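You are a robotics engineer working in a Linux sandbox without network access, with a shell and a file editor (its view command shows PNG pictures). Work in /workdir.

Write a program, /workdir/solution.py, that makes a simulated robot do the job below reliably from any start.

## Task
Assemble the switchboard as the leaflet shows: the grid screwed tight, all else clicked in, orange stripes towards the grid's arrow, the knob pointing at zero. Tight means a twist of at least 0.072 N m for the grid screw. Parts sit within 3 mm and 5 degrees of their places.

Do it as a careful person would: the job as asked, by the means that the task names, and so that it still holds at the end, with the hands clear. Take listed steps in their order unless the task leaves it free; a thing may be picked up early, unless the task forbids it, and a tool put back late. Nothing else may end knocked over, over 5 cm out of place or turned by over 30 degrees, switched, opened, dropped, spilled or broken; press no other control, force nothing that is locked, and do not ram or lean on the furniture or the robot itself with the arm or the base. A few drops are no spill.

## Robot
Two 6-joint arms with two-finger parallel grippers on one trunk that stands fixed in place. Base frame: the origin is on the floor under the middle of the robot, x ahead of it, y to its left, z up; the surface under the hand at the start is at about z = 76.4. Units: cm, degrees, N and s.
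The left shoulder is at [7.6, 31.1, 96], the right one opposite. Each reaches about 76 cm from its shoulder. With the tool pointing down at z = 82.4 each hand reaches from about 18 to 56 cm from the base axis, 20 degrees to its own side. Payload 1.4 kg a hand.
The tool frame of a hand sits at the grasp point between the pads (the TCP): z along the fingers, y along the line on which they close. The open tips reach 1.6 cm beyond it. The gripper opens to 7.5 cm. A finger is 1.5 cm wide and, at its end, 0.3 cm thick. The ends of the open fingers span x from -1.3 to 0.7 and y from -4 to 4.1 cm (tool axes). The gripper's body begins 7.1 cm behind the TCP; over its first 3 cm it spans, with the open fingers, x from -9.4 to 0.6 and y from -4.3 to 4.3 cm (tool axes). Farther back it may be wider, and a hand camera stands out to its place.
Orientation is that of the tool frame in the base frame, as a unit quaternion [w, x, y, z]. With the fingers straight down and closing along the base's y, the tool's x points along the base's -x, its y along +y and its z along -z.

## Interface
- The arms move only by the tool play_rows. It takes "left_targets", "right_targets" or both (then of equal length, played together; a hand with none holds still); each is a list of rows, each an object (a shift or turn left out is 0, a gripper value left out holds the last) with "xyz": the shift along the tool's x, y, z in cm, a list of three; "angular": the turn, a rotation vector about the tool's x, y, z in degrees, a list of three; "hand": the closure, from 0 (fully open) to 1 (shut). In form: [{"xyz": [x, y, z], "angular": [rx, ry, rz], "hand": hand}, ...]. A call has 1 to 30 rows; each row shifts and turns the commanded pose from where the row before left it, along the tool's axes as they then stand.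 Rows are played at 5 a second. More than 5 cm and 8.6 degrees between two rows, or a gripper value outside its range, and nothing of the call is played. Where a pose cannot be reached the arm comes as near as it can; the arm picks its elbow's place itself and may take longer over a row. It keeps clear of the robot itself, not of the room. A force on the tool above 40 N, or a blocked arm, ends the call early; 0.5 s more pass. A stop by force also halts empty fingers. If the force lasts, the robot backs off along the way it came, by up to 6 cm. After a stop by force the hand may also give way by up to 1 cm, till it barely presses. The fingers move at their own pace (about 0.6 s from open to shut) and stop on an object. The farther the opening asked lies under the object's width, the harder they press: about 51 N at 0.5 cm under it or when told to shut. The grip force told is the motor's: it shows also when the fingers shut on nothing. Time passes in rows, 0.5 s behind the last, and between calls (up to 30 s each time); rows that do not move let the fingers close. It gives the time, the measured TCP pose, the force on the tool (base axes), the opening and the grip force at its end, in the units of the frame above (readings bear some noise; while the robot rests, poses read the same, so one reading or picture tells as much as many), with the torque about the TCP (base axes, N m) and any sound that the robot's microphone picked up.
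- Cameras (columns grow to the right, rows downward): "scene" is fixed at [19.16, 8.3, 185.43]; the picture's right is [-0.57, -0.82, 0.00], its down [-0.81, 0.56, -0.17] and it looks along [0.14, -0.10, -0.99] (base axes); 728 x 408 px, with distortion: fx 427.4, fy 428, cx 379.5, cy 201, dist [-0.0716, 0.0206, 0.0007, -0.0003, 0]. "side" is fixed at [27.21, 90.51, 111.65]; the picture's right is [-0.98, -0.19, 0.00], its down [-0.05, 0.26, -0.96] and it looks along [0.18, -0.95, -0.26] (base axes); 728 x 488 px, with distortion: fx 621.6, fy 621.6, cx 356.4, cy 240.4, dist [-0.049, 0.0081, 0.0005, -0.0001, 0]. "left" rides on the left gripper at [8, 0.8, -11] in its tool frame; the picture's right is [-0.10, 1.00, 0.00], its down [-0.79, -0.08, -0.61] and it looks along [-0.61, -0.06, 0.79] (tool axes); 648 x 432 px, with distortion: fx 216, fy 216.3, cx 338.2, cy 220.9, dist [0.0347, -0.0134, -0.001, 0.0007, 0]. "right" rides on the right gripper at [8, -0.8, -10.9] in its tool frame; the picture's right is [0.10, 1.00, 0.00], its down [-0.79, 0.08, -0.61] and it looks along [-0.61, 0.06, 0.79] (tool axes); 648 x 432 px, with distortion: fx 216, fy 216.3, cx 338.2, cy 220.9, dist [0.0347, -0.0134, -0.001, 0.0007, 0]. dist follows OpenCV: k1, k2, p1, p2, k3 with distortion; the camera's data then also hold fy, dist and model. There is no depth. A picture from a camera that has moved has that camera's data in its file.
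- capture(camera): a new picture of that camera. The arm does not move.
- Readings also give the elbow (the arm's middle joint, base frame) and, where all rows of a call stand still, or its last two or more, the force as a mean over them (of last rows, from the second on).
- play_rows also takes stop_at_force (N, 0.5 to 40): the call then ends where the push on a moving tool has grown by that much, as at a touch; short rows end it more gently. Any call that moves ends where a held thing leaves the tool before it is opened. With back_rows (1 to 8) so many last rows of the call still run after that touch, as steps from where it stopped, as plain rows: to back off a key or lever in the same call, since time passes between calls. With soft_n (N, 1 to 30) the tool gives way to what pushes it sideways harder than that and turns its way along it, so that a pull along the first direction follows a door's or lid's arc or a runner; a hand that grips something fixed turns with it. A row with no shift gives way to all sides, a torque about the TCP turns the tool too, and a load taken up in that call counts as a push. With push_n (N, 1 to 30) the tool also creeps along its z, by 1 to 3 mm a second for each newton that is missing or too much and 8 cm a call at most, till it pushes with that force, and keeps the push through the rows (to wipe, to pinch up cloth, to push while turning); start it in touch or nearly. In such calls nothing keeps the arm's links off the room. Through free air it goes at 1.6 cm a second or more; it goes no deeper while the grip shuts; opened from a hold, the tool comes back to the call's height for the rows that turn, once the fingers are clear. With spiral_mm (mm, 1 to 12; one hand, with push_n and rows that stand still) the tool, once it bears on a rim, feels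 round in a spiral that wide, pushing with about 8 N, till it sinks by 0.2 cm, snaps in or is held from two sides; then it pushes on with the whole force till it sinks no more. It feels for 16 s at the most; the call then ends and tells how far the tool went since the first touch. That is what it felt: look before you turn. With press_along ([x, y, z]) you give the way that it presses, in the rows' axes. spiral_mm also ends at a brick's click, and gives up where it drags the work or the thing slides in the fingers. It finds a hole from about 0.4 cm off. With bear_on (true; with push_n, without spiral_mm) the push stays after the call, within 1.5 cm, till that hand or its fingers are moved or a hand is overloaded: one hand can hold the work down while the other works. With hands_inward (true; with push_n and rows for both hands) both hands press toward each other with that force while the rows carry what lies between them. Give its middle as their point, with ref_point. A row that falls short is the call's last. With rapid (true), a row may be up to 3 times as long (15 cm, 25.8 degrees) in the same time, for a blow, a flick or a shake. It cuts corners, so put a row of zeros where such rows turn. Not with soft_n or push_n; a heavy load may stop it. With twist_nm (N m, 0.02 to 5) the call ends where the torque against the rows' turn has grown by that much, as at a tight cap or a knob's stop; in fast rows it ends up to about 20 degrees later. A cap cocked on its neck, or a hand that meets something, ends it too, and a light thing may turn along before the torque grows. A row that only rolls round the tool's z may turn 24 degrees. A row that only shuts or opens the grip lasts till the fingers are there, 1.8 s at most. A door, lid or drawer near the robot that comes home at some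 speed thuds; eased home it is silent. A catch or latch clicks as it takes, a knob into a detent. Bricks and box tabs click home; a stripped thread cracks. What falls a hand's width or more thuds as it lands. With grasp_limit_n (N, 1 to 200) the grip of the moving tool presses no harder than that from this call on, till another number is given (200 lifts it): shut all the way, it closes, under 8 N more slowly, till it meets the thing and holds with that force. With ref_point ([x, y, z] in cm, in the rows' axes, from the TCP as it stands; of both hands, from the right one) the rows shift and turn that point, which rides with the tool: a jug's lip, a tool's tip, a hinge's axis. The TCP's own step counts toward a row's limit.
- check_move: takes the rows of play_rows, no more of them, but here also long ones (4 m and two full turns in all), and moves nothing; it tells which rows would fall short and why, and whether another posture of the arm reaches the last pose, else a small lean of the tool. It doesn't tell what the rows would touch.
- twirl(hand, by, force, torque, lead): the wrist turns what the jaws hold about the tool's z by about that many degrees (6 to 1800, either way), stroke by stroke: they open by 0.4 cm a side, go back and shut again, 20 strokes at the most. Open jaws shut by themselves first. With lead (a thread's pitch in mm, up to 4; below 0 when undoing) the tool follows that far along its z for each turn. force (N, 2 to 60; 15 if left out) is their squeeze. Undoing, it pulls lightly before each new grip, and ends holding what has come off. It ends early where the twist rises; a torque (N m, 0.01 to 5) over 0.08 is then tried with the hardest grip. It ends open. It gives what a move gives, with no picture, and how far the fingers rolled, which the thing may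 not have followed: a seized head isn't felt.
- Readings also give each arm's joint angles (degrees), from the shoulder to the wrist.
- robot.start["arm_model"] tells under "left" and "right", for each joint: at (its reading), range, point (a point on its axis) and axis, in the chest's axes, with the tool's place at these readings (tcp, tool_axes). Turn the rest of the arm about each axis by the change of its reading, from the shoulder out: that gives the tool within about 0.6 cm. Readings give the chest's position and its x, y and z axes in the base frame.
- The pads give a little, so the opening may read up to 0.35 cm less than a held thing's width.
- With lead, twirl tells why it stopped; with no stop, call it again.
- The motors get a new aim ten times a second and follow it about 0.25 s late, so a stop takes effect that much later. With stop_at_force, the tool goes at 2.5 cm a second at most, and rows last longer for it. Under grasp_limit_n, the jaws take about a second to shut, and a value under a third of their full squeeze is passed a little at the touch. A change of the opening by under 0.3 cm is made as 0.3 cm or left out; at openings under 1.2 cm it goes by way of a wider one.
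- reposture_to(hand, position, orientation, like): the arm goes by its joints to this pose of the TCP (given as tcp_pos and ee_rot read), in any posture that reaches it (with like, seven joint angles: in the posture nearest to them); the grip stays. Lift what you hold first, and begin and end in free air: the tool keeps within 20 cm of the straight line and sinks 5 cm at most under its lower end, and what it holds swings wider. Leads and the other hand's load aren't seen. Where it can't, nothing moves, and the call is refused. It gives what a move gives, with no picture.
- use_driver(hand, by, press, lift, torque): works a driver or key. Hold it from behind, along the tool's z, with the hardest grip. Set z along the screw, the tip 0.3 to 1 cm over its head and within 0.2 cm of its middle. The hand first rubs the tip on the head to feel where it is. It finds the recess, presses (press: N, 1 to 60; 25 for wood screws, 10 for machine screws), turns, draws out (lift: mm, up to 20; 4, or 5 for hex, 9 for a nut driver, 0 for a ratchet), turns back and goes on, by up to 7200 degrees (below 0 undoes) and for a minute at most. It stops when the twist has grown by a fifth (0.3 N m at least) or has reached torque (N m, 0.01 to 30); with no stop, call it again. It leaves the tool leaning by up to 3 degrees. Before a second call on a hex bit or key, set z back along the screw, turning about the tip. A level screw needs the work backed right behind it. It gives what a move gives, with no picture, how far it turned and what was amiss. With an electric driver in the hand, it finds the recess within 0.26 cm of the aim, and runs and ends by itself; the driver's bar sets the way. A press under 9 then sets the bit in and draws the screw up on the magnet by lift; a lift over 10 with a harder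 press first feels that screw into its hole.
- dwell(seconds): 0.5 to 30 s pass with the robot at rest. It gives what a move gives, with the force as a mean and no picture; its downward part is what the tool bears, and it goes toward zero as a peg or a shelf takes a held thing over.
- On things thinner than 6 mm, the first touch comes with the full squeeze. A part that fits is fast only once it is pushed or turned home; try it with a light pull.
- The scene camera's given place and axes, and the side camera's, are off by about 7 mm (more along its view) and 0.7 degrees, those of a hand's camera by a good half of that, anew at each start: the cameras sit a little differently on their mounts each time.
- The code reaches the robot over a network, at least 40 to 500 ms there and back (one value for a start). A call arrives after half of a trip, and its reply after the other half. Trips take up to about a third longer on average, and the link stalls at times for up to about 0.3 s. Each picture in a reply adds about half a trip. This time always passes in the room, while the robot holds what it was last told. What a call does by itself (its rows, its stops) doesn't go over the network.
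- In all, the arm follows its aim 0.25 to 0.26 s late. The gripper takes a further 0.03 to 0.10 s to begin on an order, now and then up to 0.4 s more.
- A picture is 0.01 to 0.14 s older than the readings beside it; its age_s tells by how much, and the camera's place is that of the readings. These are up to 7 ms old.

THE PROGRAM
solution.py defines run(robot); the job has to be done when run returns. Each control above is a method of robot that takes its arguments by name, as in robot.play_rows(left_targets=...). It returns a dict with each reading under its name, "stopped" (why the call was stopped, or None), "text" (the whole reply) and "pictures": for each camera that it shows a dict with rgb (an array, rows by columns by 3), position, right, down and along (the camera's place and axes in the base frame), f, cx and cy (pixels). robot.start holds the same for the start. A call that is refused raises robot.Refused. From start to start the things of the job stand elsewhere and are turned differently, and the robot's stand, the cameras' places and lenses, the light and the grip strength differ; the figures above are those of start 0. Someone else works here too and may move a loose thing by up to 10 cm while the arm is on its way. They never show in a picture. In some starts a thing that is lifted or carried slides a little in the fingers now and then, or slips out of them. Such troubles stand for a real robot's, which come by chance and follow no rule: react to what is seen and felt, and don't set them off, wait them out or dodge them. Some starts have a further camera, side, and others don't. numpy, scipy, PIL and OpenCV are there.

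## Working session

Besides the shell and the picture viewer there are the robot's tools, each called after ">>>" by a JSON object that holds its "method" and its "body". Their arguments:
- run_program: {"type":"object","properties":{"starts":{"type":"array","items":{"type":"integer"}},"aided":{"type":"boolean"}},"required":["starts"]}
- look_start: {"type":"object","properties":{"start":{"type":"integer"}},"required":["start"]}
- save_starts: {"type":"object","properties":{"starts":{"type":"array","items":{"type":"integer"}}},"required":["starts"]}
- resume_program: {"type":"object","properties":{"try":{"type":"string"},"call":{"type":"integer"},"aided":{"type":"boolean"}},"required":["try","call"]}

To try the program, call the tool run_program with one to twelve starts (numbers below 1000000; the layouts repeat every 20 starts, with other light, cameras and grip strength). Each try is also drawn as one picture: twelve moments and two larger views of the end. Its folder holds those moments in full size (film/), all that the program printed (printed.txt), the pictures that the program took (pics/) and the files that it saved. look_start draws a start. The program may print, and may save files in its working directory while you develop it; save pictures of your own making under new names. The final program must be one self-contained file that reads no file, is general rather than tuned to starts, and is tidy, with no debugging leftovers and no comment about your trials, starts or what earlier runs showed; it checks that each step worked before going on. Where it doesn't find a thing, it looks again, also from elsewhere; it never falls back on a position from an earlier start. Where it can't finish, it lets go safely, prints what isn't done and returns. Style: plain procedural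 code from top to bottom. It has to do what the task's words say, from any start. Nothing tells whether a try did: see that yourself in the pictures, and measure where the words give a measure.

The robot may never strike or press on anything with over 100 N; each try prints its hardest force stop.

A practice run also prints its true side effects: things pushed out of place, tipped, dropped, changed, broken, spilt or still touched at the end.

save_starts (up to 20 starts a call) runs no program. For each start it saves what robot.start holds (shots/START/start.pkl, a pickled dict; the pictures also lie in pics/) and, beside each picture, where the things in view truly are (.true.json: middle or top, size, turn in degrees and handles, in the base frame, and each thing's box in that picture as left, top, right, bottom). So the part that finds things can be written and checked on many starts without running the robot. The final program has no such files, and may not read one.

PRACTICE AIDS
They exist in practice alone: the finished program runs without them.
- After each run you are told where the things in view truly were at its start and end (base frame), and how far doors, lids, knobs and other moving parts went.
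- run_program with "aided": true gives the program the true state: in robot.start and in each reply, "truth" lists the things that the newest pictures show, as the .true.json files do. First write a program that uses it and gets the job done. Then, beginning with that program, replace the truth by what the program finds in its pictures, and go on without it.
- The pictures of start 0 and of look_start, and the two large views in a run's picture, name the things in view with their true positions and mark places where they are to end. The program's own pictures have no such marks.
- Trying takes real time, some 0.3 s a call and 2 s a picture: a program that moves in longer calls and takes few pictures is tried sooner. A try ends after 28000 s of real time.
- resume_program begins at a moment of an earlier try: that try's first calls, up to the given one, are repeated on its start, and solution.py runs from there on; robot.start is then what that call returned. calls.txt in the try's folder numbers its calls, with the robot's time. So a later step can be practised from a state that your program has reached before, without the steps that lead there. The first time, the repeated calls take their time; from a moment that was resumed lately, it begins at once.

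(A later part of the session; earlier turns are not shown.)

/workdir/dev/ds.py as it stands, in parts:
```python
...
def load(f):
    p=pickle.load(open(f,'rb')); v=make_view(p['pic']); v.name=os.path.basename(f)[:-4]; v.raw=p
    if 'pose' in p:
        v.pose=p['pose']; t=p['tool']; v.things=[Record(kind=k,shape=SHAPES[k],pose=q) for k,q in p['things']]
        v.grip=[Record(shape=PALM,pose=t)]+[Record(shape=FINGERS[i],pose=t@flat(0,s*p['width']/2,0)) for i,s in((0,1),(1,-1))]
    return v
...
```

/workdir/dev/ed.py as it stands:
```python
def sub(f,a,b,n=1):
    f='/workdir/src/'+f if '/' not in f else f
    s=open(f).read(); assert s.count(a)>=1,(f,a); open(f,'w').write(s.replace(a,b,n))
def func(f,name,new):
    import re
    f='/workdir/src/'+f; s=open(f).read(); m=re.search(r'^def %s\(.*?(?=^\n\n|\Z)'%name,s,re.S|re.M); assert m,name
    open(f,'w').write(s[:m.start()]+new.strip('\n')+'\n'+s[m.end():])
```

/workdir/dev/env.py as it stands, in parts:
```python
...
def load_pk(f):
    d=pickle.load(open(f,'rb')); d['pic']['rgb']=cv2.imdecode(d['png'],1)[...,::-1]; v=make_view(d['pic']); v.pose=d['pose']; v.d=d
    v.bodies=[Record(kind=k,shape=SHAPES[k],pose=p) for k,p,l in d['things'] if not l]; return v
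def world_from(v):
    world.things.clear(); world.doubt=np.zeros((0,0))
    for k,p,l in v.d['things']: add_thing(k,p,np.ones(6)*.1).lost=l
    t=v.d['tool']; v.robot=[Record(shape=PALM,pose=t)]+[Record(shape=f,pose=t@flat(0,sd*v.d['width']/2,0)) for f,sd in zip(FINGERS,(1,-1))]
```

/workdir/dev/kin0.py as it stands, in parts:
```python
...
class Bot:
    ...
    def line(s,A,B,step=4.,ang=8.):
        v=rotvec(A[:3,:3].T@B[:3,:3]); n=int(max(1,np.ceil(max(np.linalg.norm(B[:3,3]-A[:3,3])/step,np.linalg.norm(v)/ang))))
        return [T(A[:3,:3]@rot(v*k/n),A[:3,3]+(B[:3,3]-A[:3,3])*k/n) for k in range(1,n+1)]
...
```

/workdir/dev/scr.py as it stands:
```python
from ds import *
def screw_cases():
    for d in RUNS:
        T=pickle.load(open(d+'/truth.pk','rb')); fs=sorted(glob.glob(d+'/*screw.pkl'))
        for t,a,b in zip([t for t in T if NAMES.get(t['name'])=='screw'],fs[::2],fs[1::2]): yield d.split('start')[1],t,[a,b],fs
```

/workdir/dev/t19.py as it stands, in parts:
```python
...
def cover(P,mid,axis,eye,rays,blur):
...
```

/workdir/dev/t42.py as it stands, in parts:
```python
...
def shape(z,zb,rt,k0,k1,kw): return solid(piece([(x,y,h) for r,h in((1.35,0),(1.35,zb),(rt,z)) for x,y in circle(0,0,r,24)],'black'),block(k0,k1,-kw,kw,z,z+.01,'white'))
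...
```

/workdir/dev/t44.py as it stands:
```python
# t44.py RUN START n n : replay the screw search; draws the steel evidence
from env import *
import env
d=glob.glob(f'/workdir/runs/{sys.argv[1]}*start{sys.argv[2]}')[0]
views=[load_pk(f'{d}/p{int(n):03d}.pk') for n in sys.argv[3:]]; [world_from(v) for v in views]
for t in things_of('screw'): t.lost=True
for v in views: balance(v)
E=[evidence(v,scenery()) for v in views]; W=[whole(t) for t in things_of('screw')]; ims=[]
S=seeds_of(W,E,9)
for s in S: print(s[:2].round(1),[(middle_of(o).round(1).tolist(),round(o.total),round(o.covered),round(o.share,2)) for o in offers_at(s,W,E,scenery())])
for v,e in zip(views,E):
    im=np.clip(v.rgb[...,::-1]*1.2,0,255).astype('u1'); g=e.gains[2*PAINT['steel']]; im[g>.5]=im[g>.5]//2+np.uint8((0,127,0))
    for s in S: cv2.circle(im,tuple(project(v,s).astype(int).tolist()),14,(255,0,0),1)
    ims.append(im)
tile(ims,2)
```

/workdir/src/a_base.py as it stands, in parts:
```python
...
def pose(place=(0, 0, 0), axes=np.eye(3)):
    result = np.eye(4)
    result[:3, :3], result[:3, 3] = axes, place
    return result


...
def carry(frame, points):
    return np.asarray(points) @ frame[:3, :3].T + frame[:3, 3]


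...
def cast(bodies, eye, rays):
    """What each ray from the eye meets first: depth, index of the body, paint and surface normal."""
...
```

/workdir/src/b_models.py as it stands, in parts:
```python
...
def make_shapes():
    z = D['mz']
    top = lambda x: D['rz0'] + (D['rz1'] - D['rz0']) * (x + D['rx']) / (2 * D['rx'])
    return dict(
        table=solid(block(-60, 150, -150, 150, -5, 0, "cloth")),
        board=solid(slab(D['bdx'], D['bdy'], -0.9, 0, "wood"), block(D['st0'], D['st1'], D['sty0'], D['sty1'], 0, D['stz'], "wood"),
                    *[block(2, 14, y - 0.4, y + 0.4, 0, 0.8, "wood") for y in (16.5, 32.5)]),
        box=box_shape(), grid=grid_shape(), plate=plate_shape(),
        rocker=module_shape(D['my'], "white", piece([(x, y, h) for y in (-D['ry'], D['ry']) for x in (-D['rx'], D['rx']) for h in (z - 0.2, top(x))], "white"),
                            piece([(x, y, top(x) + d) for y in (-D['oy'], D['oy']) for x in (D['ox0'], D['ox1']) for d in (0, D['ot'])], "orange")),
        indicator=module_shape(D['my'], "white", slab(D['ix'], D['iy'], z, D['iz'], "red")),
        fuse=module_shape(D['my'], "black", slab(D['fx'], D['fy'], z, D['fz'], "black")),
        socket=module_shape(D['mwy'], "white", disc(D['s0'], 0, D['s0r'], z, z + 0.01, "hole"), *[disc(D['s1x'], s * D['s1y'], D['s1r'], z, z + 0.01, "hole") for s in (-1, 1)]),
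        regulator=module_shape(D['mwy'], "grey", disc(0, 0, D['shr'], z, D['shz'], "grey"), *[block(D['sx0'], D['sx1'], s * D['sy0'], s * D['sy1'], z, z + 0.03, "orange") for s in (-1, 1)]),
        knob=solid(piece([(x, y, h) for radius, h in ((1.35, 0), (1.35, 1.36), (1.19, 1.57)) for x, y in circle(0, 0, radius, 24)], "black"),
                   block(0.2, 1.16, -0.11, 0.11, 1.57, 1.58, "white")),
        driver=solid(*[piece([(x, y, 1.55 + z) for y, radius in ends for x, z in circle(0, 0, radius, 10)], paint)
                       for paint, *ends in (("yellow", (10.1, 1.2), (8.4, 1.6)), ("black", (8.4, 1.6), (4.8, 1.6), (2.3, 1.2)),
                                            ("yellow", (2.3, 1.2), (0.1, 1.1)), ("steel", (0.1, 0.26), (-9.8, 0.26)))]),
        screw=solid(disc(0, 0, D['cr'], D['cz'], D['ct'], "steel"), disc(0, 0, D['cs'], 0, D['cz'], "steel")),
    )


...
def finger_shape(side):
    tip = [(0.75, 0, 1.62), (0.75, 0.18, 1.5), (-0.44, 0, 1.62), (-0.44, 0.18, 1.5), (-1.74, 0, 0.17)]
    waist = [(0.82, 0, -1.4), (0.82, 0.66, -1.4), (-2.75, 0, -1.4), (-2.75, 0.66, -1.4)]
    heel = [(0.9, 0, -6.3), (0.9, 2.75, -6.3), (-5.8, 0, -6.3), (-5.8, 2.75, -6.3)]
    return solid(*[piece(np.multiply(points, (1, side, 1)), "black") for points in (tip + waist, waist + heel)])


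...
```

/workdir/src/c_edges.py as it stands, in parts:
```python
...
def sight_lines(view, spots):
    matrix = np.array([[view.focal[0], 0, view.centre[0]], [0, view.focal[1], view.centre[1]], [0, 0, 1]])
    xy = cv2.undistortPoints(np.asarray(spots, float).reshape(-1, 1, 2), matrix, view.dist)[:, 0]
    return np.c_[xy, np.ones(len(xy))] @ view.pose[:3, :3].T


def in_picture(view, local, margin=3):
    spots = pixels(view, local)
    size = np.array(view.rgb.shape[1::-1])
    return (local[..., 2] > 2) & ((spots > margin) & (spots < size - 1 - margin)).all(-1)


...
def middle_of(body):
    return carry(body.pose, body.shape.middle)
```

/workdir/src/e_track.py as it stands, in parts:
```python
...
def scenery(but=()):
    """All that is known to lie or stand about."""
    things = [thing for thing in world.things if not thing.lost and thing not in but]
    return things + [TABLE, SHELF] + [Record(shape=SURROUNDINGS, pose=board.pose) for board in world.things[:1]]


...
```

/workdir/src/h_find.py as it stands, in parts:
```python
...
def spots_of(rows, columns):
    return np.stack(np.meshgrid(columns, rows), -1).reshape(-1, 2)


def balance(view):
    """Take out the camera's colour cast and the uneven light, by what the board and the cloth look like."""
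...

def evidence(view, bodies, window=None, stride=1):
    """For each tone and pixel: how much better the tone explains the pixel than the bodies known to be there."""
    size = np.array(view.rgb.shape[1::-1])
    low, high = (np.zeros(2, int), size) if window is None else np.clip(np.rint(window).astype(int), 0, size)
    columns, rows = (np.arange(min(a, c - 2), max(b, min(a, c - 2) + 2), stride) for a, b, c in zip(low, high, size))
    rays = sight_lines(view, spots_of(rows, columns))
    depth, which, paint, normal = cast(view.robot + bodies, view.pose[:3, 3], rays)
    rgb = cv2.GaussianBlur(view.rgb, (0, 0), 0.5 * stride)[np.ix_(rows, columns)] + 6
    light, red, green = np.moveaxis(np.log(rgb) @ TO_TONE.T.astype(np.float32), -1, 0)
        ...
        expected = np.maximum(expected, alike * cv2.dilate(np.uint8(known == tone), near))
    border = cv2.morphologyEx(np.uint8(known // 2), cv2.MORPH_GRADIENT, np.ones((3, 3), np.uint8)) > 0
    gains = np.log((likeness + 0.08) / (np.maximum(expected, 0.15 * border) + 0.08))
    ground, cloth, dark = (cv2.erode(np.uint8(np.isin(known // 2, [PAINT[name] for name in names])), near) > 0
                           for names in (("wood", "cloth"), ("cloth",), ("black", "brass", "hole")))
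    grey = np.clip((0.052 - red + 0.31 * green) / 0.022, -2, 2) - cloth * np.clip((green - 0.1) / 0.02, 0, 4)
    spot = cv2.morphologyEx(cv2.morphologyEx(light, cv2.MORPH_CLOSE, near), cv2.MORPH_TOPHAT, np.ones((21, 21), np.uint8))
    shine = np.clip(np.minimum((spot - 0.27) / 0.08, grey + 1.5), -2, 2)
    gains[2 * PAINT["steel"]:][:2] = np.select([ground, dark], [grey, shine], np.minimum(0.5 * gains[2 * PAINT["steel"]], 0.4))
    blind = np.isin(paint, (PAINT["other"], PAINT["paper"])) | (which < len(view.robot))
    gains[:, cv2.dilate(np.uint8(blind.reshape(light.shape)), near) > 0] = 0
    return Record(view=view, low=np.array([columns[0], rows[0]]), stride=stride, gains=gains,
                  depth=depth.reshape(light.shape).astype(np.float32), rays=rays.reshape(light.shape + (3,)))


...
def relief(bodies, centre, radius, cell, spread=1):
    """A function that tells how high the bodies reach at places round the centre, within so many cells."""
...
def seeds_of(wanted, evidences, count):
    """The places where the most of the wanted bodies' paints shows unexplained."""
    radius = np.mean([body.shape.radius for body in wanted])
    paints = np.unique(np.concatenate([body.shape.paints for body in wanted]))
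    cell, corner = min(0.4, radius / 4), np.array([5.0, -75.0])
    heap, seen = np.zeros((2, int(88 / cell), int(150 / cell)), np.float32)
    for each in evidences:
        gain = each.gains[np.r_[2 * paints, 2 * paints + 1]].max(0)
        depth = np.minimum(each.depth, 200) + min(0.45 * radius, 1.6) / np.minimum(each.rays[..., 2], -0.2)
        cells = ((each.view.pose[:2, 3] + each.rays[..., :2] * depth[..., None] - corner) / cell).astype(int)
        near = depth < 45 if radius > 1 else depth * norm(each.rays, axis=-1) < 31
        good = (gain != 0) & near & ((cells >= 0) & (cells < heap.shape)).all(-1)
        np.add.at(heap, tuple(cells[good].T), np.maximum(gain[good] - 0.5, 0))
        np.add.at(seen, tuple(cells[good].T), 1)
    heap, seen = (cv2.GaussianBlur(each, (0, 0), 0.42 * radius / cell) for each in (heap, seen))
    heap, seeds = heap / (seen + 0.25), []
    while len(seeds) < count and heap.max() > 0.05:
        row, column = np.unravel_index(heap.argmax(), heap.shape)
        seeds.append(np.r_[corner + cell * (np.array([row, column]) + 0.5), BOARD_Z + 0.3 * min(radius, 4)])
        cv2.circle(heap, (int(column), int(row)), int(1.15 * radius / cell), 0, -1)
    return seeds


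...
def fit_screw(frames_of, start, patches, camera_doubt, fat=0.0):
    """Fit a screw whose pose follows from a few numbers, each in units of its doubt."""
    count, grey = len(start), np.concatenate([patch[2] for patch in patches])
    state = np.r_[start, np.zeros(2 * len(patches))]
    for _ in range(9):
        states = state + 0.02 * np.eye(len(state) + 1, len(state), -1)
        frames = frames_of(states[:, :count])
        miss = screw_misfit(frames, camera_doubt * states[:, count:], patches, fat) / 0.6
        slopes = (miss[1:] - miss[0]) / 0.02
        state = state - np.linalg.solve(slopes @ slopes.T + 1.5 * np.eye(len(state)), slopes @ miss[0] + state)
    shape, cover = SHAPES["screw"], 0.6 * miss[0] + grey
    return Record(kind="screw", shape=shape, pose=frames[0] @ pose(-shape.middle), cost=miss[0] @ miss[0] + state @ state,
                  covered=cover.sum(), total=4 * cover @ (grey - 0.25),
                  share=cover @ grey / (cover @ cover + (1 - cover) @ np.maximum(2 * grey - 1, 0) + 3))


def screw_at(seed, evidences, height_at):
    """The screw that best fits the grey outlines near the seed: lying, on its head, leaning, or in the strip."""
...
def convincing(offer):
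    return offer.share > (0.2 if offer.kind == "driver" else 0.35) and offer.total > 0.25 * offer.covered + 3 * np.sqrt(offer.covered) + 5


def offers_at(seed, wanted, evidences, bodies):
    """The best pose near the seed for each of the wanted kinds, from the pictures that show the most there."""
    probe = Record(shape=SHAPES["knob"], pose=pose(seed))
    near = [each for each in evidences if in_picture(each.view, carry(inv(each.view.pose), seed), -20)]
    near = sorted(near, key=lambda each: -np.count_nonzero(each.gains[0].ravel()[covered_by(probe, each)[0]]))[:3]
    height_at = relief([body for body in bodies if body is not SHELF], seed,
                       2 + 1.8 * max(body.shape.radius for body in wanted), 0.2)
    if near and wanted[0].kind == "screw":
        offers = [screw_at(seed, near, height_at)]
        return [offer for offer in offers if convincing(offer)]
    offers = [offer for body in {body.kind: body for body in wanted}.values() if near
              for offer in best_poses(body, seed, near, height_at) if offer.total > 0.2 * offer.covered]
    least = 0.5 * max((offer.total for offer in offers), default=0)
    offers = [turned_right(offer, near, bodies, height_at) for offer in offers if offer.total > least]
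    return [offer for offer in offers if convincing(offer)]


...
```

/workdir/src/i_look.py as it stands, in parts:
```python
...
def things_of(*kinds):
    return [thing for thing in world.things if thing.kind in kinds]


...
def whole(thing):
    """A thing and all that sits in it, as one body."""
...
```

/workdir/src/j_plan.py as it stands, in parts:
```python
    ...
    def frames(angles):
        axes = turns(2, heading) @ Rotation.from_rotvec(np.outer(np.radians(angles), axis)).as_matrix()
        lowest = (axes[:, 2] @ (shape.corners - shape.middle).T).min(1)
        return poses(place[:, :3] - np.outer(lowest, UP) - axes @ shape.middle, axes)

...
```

```bash
cd /workdir/v; python -c "
import cv2,numpy as np
ims=[cv2.imread(f't_{n}.png') for n in (4,15,19)]
cv2.imwrite('t.png',np.vstack(ims))"; cd ..; python - <<'E'
import pickle,glob
for s in (4,15,19):
    d=f'/workdir/runs/033_start{s}'
    import os; print(sorted(os.listdir(d))[:6])
E
./lg 033 15 | sed -n 1,200p | tail -30 | cut -c1-220
```

```text
['56grid.state', '84screw.state', 'calls.txt', 'film', 'film.png', 'log.txt']
['49grid.state', '88screw.state', 'calls.txt', 'film', 'film.png', 'log.txt']
['50grid.state', '82screw.state', 'calls.txt', 'film', 'film.png', 'log.txt']
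c85 press 4 False F [-1. -1. 3.] h 0.06
c88 afresh rocker [0.06 0.13 0. 0. 0.08 -1.69] 53/0.92
c88 put_home True off [0.04 -0.07 -0.01 0.18 0.25 -0.15] TRUE d[0.05 -0.03 0.07] yaw 0 tilt 0
c88 FIT grid -> True cpu 54
c88 FIT screw
c93 inspect True screw[69.6, -29.9, 79.6] yaw 130 tilt 73 TRUE d[-1.96 3.52 -1.89] yaw 1 tilt 78
c93 plan right stage cost 7.4 tilt 43 hold 32 w0.8 open 1.7 pad [0.52 1.42] away [0. 0. 3.5] rest [42.29 0.32 77.38] 78
c97 refit 0.11 cov 94 [-0.08 0.12 0.01 -1.96 -1.53 -0.]
c98 take False w 1.68 g 0.1
c102 inspect True screw[70.7, -30.2, 79.6] yaw 60 tilt 76 TRUE d[-2.99 3.84 -1.88] yaw 1 tilt 78
c102 plan right stage cost 8.4 tilt 32 hold 104 w0.8 open 2.4 pad [-0.33 1.4] away [-1.57 -0.98 2.97] rest [31.31 -6.76 76.57] 78
c106 refit 0.13 cov 101 [-0.1 0.01 0.06 0.45 -0.31 4.8]
c107 take False w 2.38 g 0.0
c111 inspect True screw[70.4, -30.8, 79.9] yaw 63 tilt 113 TRUE d[-2.7 4.42 -2.2] yaw 1 tilt 78
c111 plan right stage cost 8.0 tilt 33 hold 84 w0.8 open 1.7 pad [-0.33 1.4] away [0. 0. 3.5] rest [42.21 -0.46 77.38] 78
c113 refit 0.14 cov 95 [0.36 -0.18 0.12 -0.22 -0.04 5.2]
c114 take False w 1.72 g 0.0
c118 inspect True screw[70.1, -30.6, 79.8] yaw -131 tilt 110 TRUE d[-2.42 4.15 -2.14] yaw 1 tilt 78
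c118 plan right stage cost 9.7 tilt 43 hold 152 w0.3 open 1.2 pad [0.4 1.22] away [0. 0. 3.5] rest [41.66 -0.78 77.38] 78
c121 refit 0.21 cov 110 [-0.26 -0.23 -0.24 0.29 -1.11 -22.26]
c122 take False w 1.25 g 0.0
c126 inspect True screw[71.2, -30.4, 79.6] yaw 102 tilt 75 TRUE d[-3.49 3.94 -1.93] yaw 1 tilt 78
c126 plan right stage cost 10.7 tilt 47 hold 28 w0.8 open 2.4 pad [0.4 1.22] away [0. 0. 3.5] rest [42.1 2.08 77.39] 78
c129 refit 0.43 cov 91 [-0.4 -0.09 -0.34 -0.09 0.13 -8.34]
c130 take False w 2.41 g 0.0
c130 FIT screw -> False cpu 82
c130 RESULT the screw and all steps after it
c130 AUDIT plate [14. -25.5 -3.1] yaw 0.0 tilt 0 knob [5.6 -11.5 -5.05] yaw -25.0 tilt 0 scr? scr? rocker [-5.4 12.4 -2.2] yaw 0.0 tilt 0 rocker [-5.4 17.6 -2.2
the screw and all steps after it
c131 END cpu 82 pics 52
```

View /workdir/v/t.png

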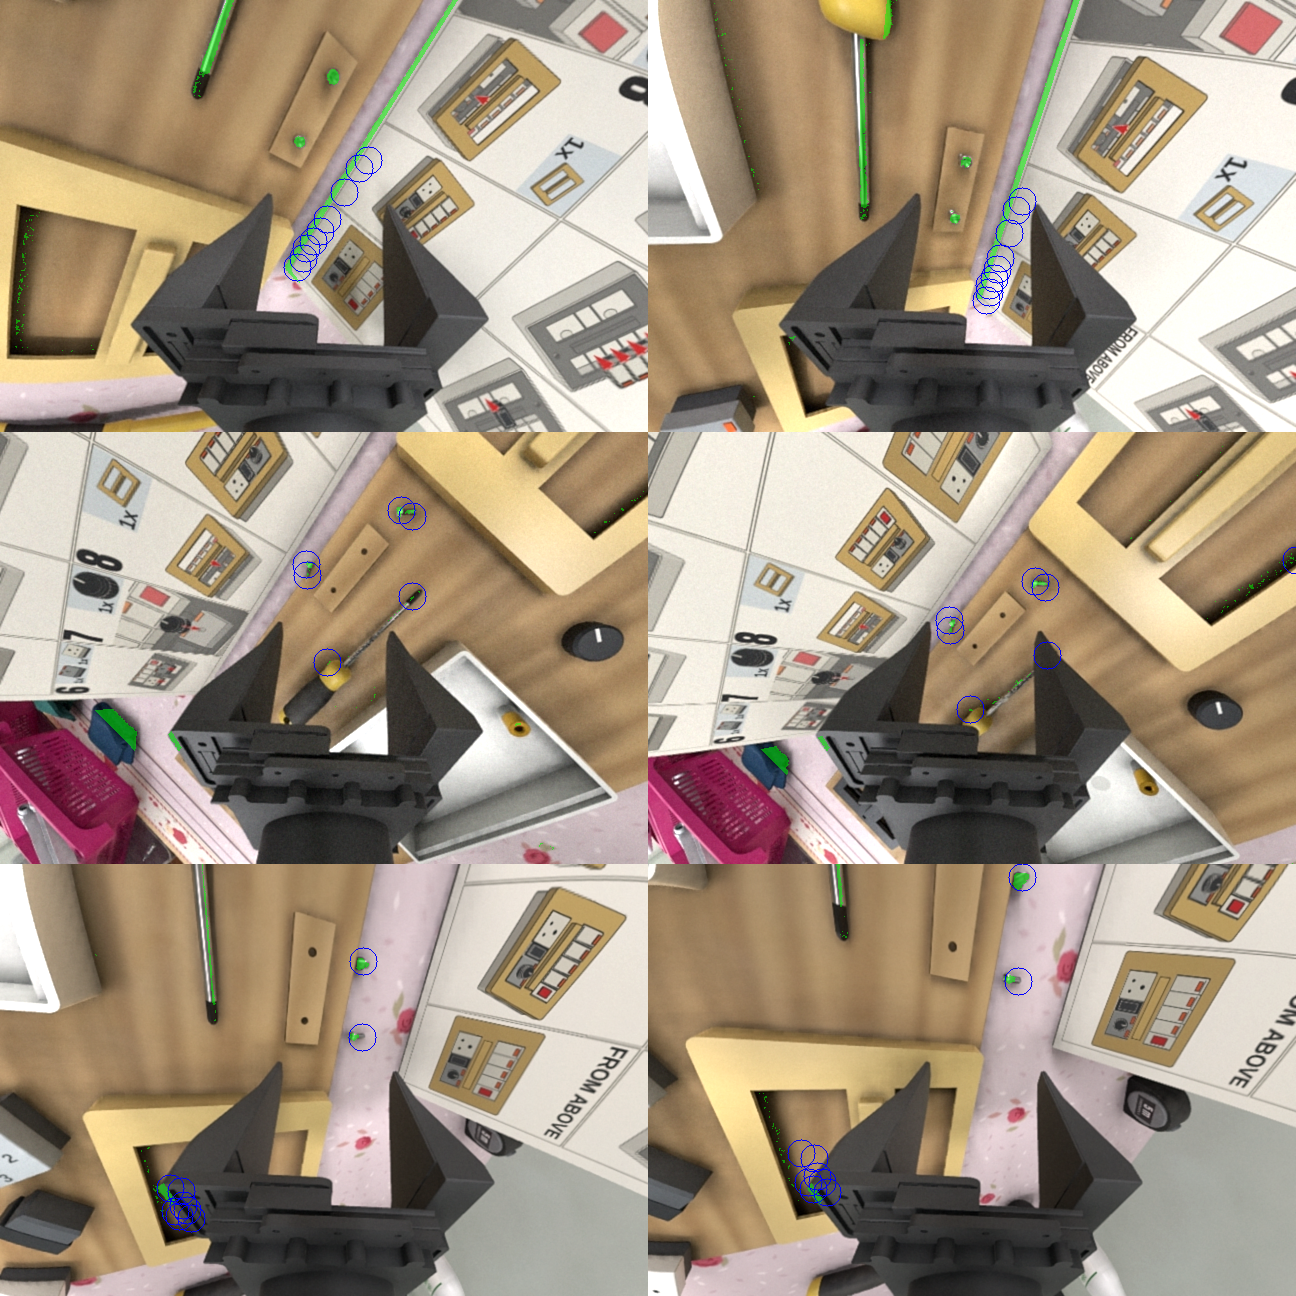

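```bash
cd /workdir/dev; cat t20.py | head -40; grep -n "def robot_bodies" -A14 ../src/*.py | cut -d- -f3- | head -30; grep -n "view.robot\|robot=" ../src/e_track.py ../src/d_arms.py ../src/f_moves.py| head; cat > t45.py <<'E'
from env import *
ims=[]
for r,n in (('033_start19',25),('033_start4',30)):
    v=load_pk(f'/workdir/runs/{r}/p{n:03d}.pk'); world_from(v)
    rays=sight_lines(v,spots_of(np.arange(432),np.arange(648)))
    which=cast(v.robot,v.pose[:3,3],rays)
    m=(which[0]<1e3).reshape(432,648)
    im=np.clip(v.rgb[...,::-1]*1.5,0,255).astype('u1'); e=cv2.morphologyEx(np.uint8(m),cv2.MORPH_GRADIENT,np.ones((2,2),'u1'))>0
    im[e]=(0,0,255); ims.append(im[170:,90:560])
cv2.imwrite('../v/t.png',cv2.resize(np.hstack(ims),None,fx=1.4,fy=1.4))
E
python t45.py
```

```text
from scr import *
ims=[]; rng=np.random.default_rng(int(sys.argv[1]) if len(sys.argv)>1 else 0)
for s,t,fs,_ in screw_cases():
    V=[prep(f) for f in fs]; c=np.array(t['centre'])+np.r_[rng.normal(size=2)*.25,0]; c[2]=77.6; body=Record(kind='screw',shape=SHAPES['screw']); t0=time.time()
    E=[evidence(v,scenery(),window_round(v,c,2.5)) for v in V]
    got=search([body],E,scenery(),[c]); o=world.offers[0]; ax=o.pose[:3,2]
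    print(s,'OK' if got else '!!',t['tilt'],'tilt %.0f az %.0f'%(angle_between(ax,UP),wrap(np.degrees(np.arctan2(ax[1],ax[0]))-t['yaw']-180)),middle_of(o)-t['centre'],'sh %.2f tot %.0f cov %.0f'%(o.share,o.total,o.covered),[(float(a),b) for a,b in o.costs],'%.1fs'%(time.time()-t0))
    for e in E:
        g=cv2.cvtColor(np.uint8(np.clip(128+60*e.gains[2*PAINT['steel']],0,255)),cv2.COLOR_GRAY2BGR); K=4; g=cv2.resize(g,None,fx=K,fy=K,interpolation=cv2.INTER_NEAREST)
        p=((project(e.view,carry(o.pose,[(0,0,0),(0,0,1.4)]))-e.low+.5)*K).astype(int); cv2.line(g,tuple(p[0].tolist()),tuple(p[1].tolist()),(0,0,255),1); cv2.circle(g,tuple(p[1].tolist()),6,(0,0,255),1)
        x,y=p.mean(0).astype(int); ims.append(label(np.pad(g,((90,90),(90,90),(0,0)))[y:y+180,x:x+180],s))
tile(ims,10)
../src/e_track.py:144:def robot_bodies(hand):
    """What of the robot may stand before this hand's camera."""
    bodies = hand_bodies(hand) + [Record(shape=SHELF.shape, pose=flat(0.8, 0, 0))]
    for arm in world.hands:
        joints = arm.shoulder[:3, 3] + np.vstack([np.zeros(3), arm_links(arm.joints)])
        links = [(joints[0], joints[1]), (joints[1], joints[2])] + [(joints[2], tool_of(arm)[:3, 3])] * (arm is not hand)
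        bodies += [Record(shape=LINK, pose=pose(start, turn_onto(UP, end - start))) for start, end in links]
    return bodies


def scenery(but=()):
    """All that is known to lie or stand about."""
    things = [thing for thing in world.things if not thing.lost and thing not in but]
    return things + [TABLE, SHELF] + [Record(shape=SURROUNDINGS, pose=board.pose) for board in world.things[:1]]

../src/e_track.py:6:world = Record(robot=None, reply=None, hands=[], things=[], doubt=np.zeros((0, 0)))
../src/f_moves.py:46:    view.robot = robot_bodies(hand)
```

View /workdir/v/t.png

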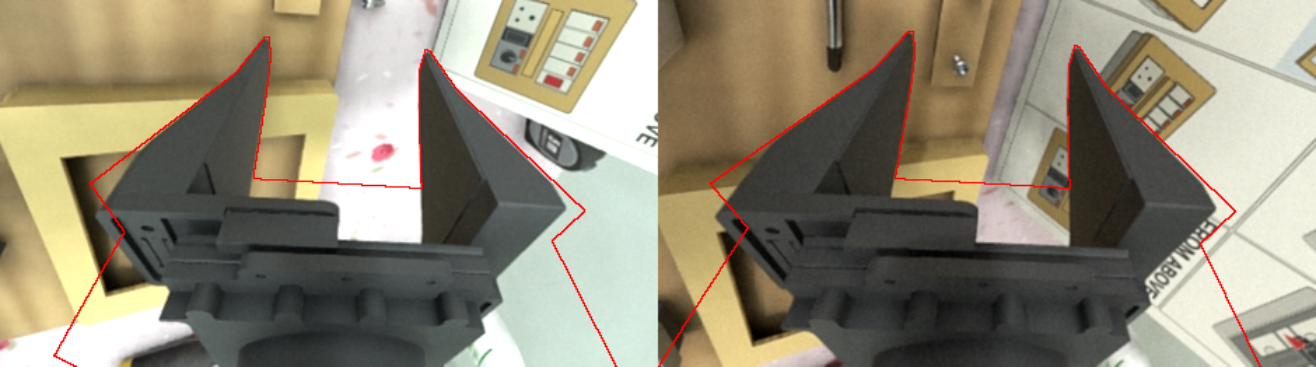

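```bash
cd /workdir/dev; python - <<'E'
from ed import *
sub('b_models.py','''heel = [(0.9, 0, -6.3), (0.9, 2.75, -6.3), (-5.8, 0, -6.3), (-5.8, 2.75, -6.3)]''','''heel = [(x, y, z) for x in (0.9, -5.8) for y in (0, 2.75) for z in (-6.3, -7.9)]''')
sub('b_models.py','''("steel", (0.1, 0.26), (-9.8, 0.26)))''','''("steel", (0.1, 0.26), (-8.8, 0.26)),
                                            ("black", (-8.8, 0.26), (-10.0, 0.26)))''')
sub('h_find.py','''def evidence(view, bodies''','''def long_runs(mask, length):
    """The part of a mask that holds straight runs of this length."""
    mask, runs = cv2.dilate(np.uint8(mask), np.ones((2, 2), np.uint8)), np.zeros(mask.shape, np.uint8)
    for angle in np.radians(range(0, 180, 6)):
        line, (x, y) = np.zeros((length, length), np.uint8), np.rint(length // 2 * np.r_[np.cos(angle), np.sin(angle)])
        cv2.line(line, (int(length // 2 - x), int(length // 2 - y)), (int(length // 2 + x), int(length // 2 + y)), 1)
        runs |= cv2.dilate(cv2.erode(mask, line, borderValue=0), line[::-1, ::-1])
    return cv2.dilate(runs, np.ones((5, 5), np.uint8)) > 0


def evidence(view, bodies''')
sub('h_find.py','''    gains[2 * PAINT["steel"]:][:2] = np.select([ground, dark], [grey, shine], np.minimum(0.5 * gains[2 * PAINT["steel"]], 0.4))
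''','''    steel = np.select([ground, dark], [grey, shine], np.minimum(0.5 * gains[2 * PAINT["steel"]], 0.4))
    gains[2 * PAINT["steel"]:][:2] = np.minimum(steel, (light - 3.5) / 0.1) * ~long_runs(steel > 0.5, 41)
''')
E
for a in "4 29 30" "19 25 26" "0 31 32" "1 38 39" "9 25 26"; do echo == $a; python t44.py 033 $a | cut -c1-100 | head -5; cp ../v/t.png ../v/t_${a%% *}.png; done; cd ../v;  python -c "
import cv2,numpy as np
ims=[cv2.imread(f't_{n}.png')[:300] for n in (4,0,1,9)]
cv2.imwrite('t.png',np.vstack(ims))"; cd ../dev; python - <<'E'
from env import *
print(COLOURS[PAINT['steel']], LEEWAYS[PAINT['steel']],COLOURS[PAINT['black']])
for s,n in ((0,31),(1,38),(4,29),(9,25),(15,25),(19,25)):
    z=pickle.load(open(f'/workdir/runs/033_start{s}/p{n:03d}.pk','rb')); print(s,type(z), list(z)[:8] if isinstance(z,dict) else '')
E
```

```text
== 4 29 30
[ 61.  -14.9] [([61.1, -15.4, 76.7], 53, 27, np.float64(0.78))]
[54.3 -2.6] [([54.2, -2.4, 77.7], 399, 180, np.float64(0.91))]
[54.3  2.1] [([54.2, 2.1, 77.7], 513, 240, np.float64(0.88))]
[48.9  8.8] [([49.3, 8.3, 77.4], 437, 234, np.float64(0.77))]
[ 61.9 -15.3] [([61.2, -15.3, 77.1], 48, 24, np.float64(0.77))]
== 19 25 26
[56.3  3.6] [([56.5, 3.6, 77.3], 646, 306, np.float64(0.89))]
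[58.  -2.1] [([57.7, -2.1, 77.0], 261, 150, np.float64(0.82))]
[57.  -2.3] [([57.7, -2.1, 77.0], 261, 150, np.float64(0.82))]
[57.3  3.8] [([56.5, 3.6, 77.3], 646, 305, np.float64(0.89))]
[59.  -1.8] [([57.2, -2.0, 77.9], 124, 67, np.float64(0.8))]
== 0 31 32
[ 71.1 -17.1] [([70.5, -17.1, 76.7], 117, 55, np.float64(0.76))]
[ 70.1 -15.3] [([70.0, -16.2, 76.8], 113, 54, np.float64(0.51))]
[ 70.3 -16.3] [([70.2, -16.5, 76.8], 118, 56, np.float64(0.55))]
[ 71.5 -18.1] [([70.9, -17.6, 77.1], 99, 49, np.float64(0.83))]
[63.2  1.9] [([63.3, 2.0, 78.3], 295, 149, np.float64(0.86))]
== 1 38 39
[62.9  3.6] [([62.8, 3.4, 76.7], 366, 240, np.float64(0.71))]
[58.3 -3.3] [([58.0, -3.0, 77.7], 167, 103, np.float64(0.82))]
[64.4  3.6] [([63.5, 3.7, 76.8], 148, 112, np.float64(0.48))]
[64.4 -3.3] []
[64.4  1.6] []
== 9 25 26
[67.4 -3.8] [([67.6, -4.1, 77.2], 620, 291, np.float64(0.87))]
[ 38.8 -13.6] [([38.3, -13.2, 77.9], 109, 95, np.float64(0.49))]
[63.7 -6.7] [([63.6, -6.9, 78.7], 459, 237, np.float64(0.89))]
[ 37.8 -13.9] [([38.6, -13.3, 78.3], 133, 87, np.float64(0.77))]
[ 39.6 -14.4] []
[4.7095302  4.70048037 4.69134788] [0.03 0.45 0.5 ] [4.18965474 4.20469262 4.2341065 ]
0 <class 'dict'> ['png', 'pic', 'pose', 'hand', 'tool', 'width', 'joints', 'things']
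1 <class 'dict'> ['png', 'pic', 'pose', 'hand', 'tool', 'width', 'joints', 'things']
4 <class 'dict'> ['png', 'pic', 'pose', 'hand', 'tool', 'width', 'joints', 'things']
9 <class 'dict'> ['png', 'pic', 'pose', 'hand', 'tool', 'width', 'joints', 'things']
15 <class 'dict'> ['png', 'pic', 'pose', 'hand', 'tool', 'width', 'joints', 'things']
19 <class 'dict'> ['png', 'pic', 'pose', 'hand', 'tool', 'width', 'joints', 'things']
```

View /workdir/v/t.png

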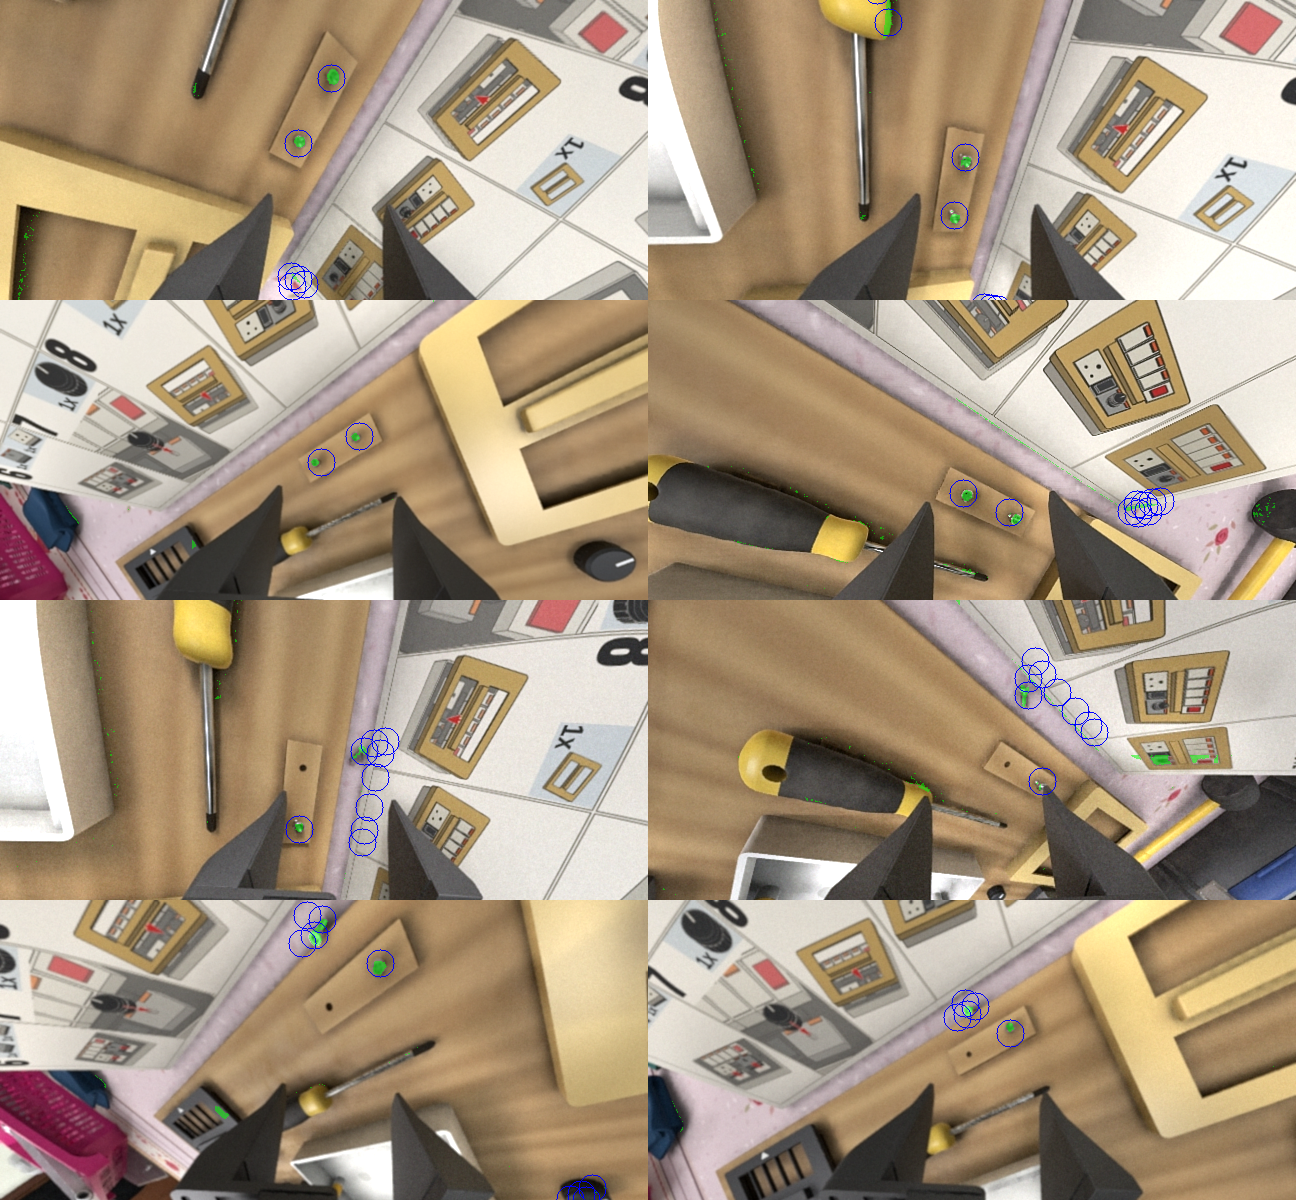

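```bash
cd /workdir/dev; python - <<'E'
from ed import *
sub('h_find.py','''    return Record(kind="screw", shape=shape, pose=frames[0] @ pose(-shape.middle), cost=miss[0] @ miss[0] + state @ state,
                  covered=cover.sum(), total=4 * cover @ (grey - 0.25),''','''    totals = [4 * some.sum() for some in np.split(cover * (grey - 0.25), np.cumsum([len(patch[2]) for patch in patches]))]
    return Record(kind="screw", shape=shape, pose=frames[0] @ pose(-shape.middle), cost=miss[0] @ miss[0] + state @ state,
                  covered=cover.sum(), total=sum(totals), second=sorted(totals)[-2],''')
sub('h_find.py','''        return [offer for offer in offers if convincing(offer)]
    offers''','''        return [offer for offer in offers if convincing(offer) and offer.second > 15]
    offers''')
sub('h_find.py','''heap / (seen + 0.25), []''','''heap / (seen + (0.25 if radius > 1 else 5)), []''')
sub('h_find.py','''heap.max() > 0.05:''','''heap.max() > 0.02:''')
E
cat > t46.py <<'E'
# t46.py RUN START n,n n,n ...: replay the screw search, listing offers against the truth
from env import *
import env,re
d=glob.glob(f'/workdir/runs/{sys.argv[1]}*start{sys.argv[2]}')[0]
T=json.load(open(glob.glob(f'/workdir/shots/{int(sys.argv[2])%20}/pics/*scene.true.json')[0]))
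T=T['things'] if isinstance(T,dict) else T
true=[np.array(t['centre']) for t in T if 'screw' in t['name'] and 'driver' not in t['name']]
for pair in sys.argv[3:]:
    views=[load_pk(f'{d}/p{int(n):03d}.pk') for n in pair.split(',')]; [world_from(v) for v in views]
    for t in things_of('screw'): t.lost=True
    for v in views: balance(v)
    t0=time.time(); E=[evidence(v,scenery()) for v in views]; W=[whole(t) for t in things_of('screw')]
    out=[]
    for s in seeds_of(W,E,9):
        near=[e for e in E if in_picture(e.view,carry(inv(e.view.pose),s),-20)]
        if not near: continue
        o=screw_at(s,near,relief([b for b in scenery() if b is not SHELF],s,4,.2))
        if convincing(o): out.append('%s%.0f/%.0f/%.2f'%('*' if min([norm(middle_of(o)[:2]-c[:2]) for c in true]+[9])<1.8 else '',o.total,o.second,o.share))
    print(sys.argv[2],pair,len(true),' '.join(out),'%.1fs'%(time.time()-t0))
E
python t46.py 033 0 31,32 33,34; python t46.py 033 1 38,39 40,41; python t46.py 033 4 29,30;python t46.py 033 9 25,26 27,28; python t46.py 033 15 25,26; python t46.py 033 19 25,26
```

```text
0 31,32 2 *295/99/0.86 *290/116/0.86 118/0/0.75 130/0/0.59 118/0/0.55 102/0/0.83 *288/114/0.86 *295/99/0.86 *289/115/0.86 3.8s
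0 33,34 2 *828/170/0.84 *498/162/0.80 *747/170/0.84 69/0/0.65 *442/162/0.81 *763/159/0.82 76/2/0.61 49/0/0.66 *458/162/0.81 4.5s
1 38,39 2 *366/138/0.71 *167/30/0.82 *309/127/0.61 *361/138/0.77 *296/127/0.58 35/0/0.54 96/6/0.48 *313/127/0.61 4.3s
1 40,41 2 *439/93/0.71 *134/14/0.76 290/0/0.67 *438/92/0.71 *320/89/0.62 295/0/0.62 *286/80/0.57 4.2s
4 29,30 2 *399/172/0.91 *513/188/0.88 439/0/0.77 53/0/0.78 495/0/0.70 387/0/0.87 53/0/0.78 *399/172/0.91 430/0/0.63 4.3s
9 25,26 2 *620/143/0.87 *459/123/0.89 109/32/0.66 133/47/0.77 *662/153/0.88 *636/125/0.85 *477/133/0.78 *477/126/0.69 4.9s
9 27,28 2 *658/212/0.81 *289/137/0.73 139/0/0.65 *498/212/0.79 *508/150/0.79 *575/184/0.82 *473/158/0.80 *226/63/0.63 *381/0/0.73 4.6s
15 25,26 2 *290/130/0.78 *159/80/0.75 *291/131/0.78 *160/80/0.75 *292/131/0.78 *160/80/0.75 *212/101/0.59 159/0/0.61 4.4s
19 25,26 2 *646/226/0.89 *261/106/0.82 *646/226/0.89 *647/226/0.89 *646/226/0.89 *261/106/0.82 *678/235/0.89 *646/226/0.89 *254/104/0.82 4.7s
```

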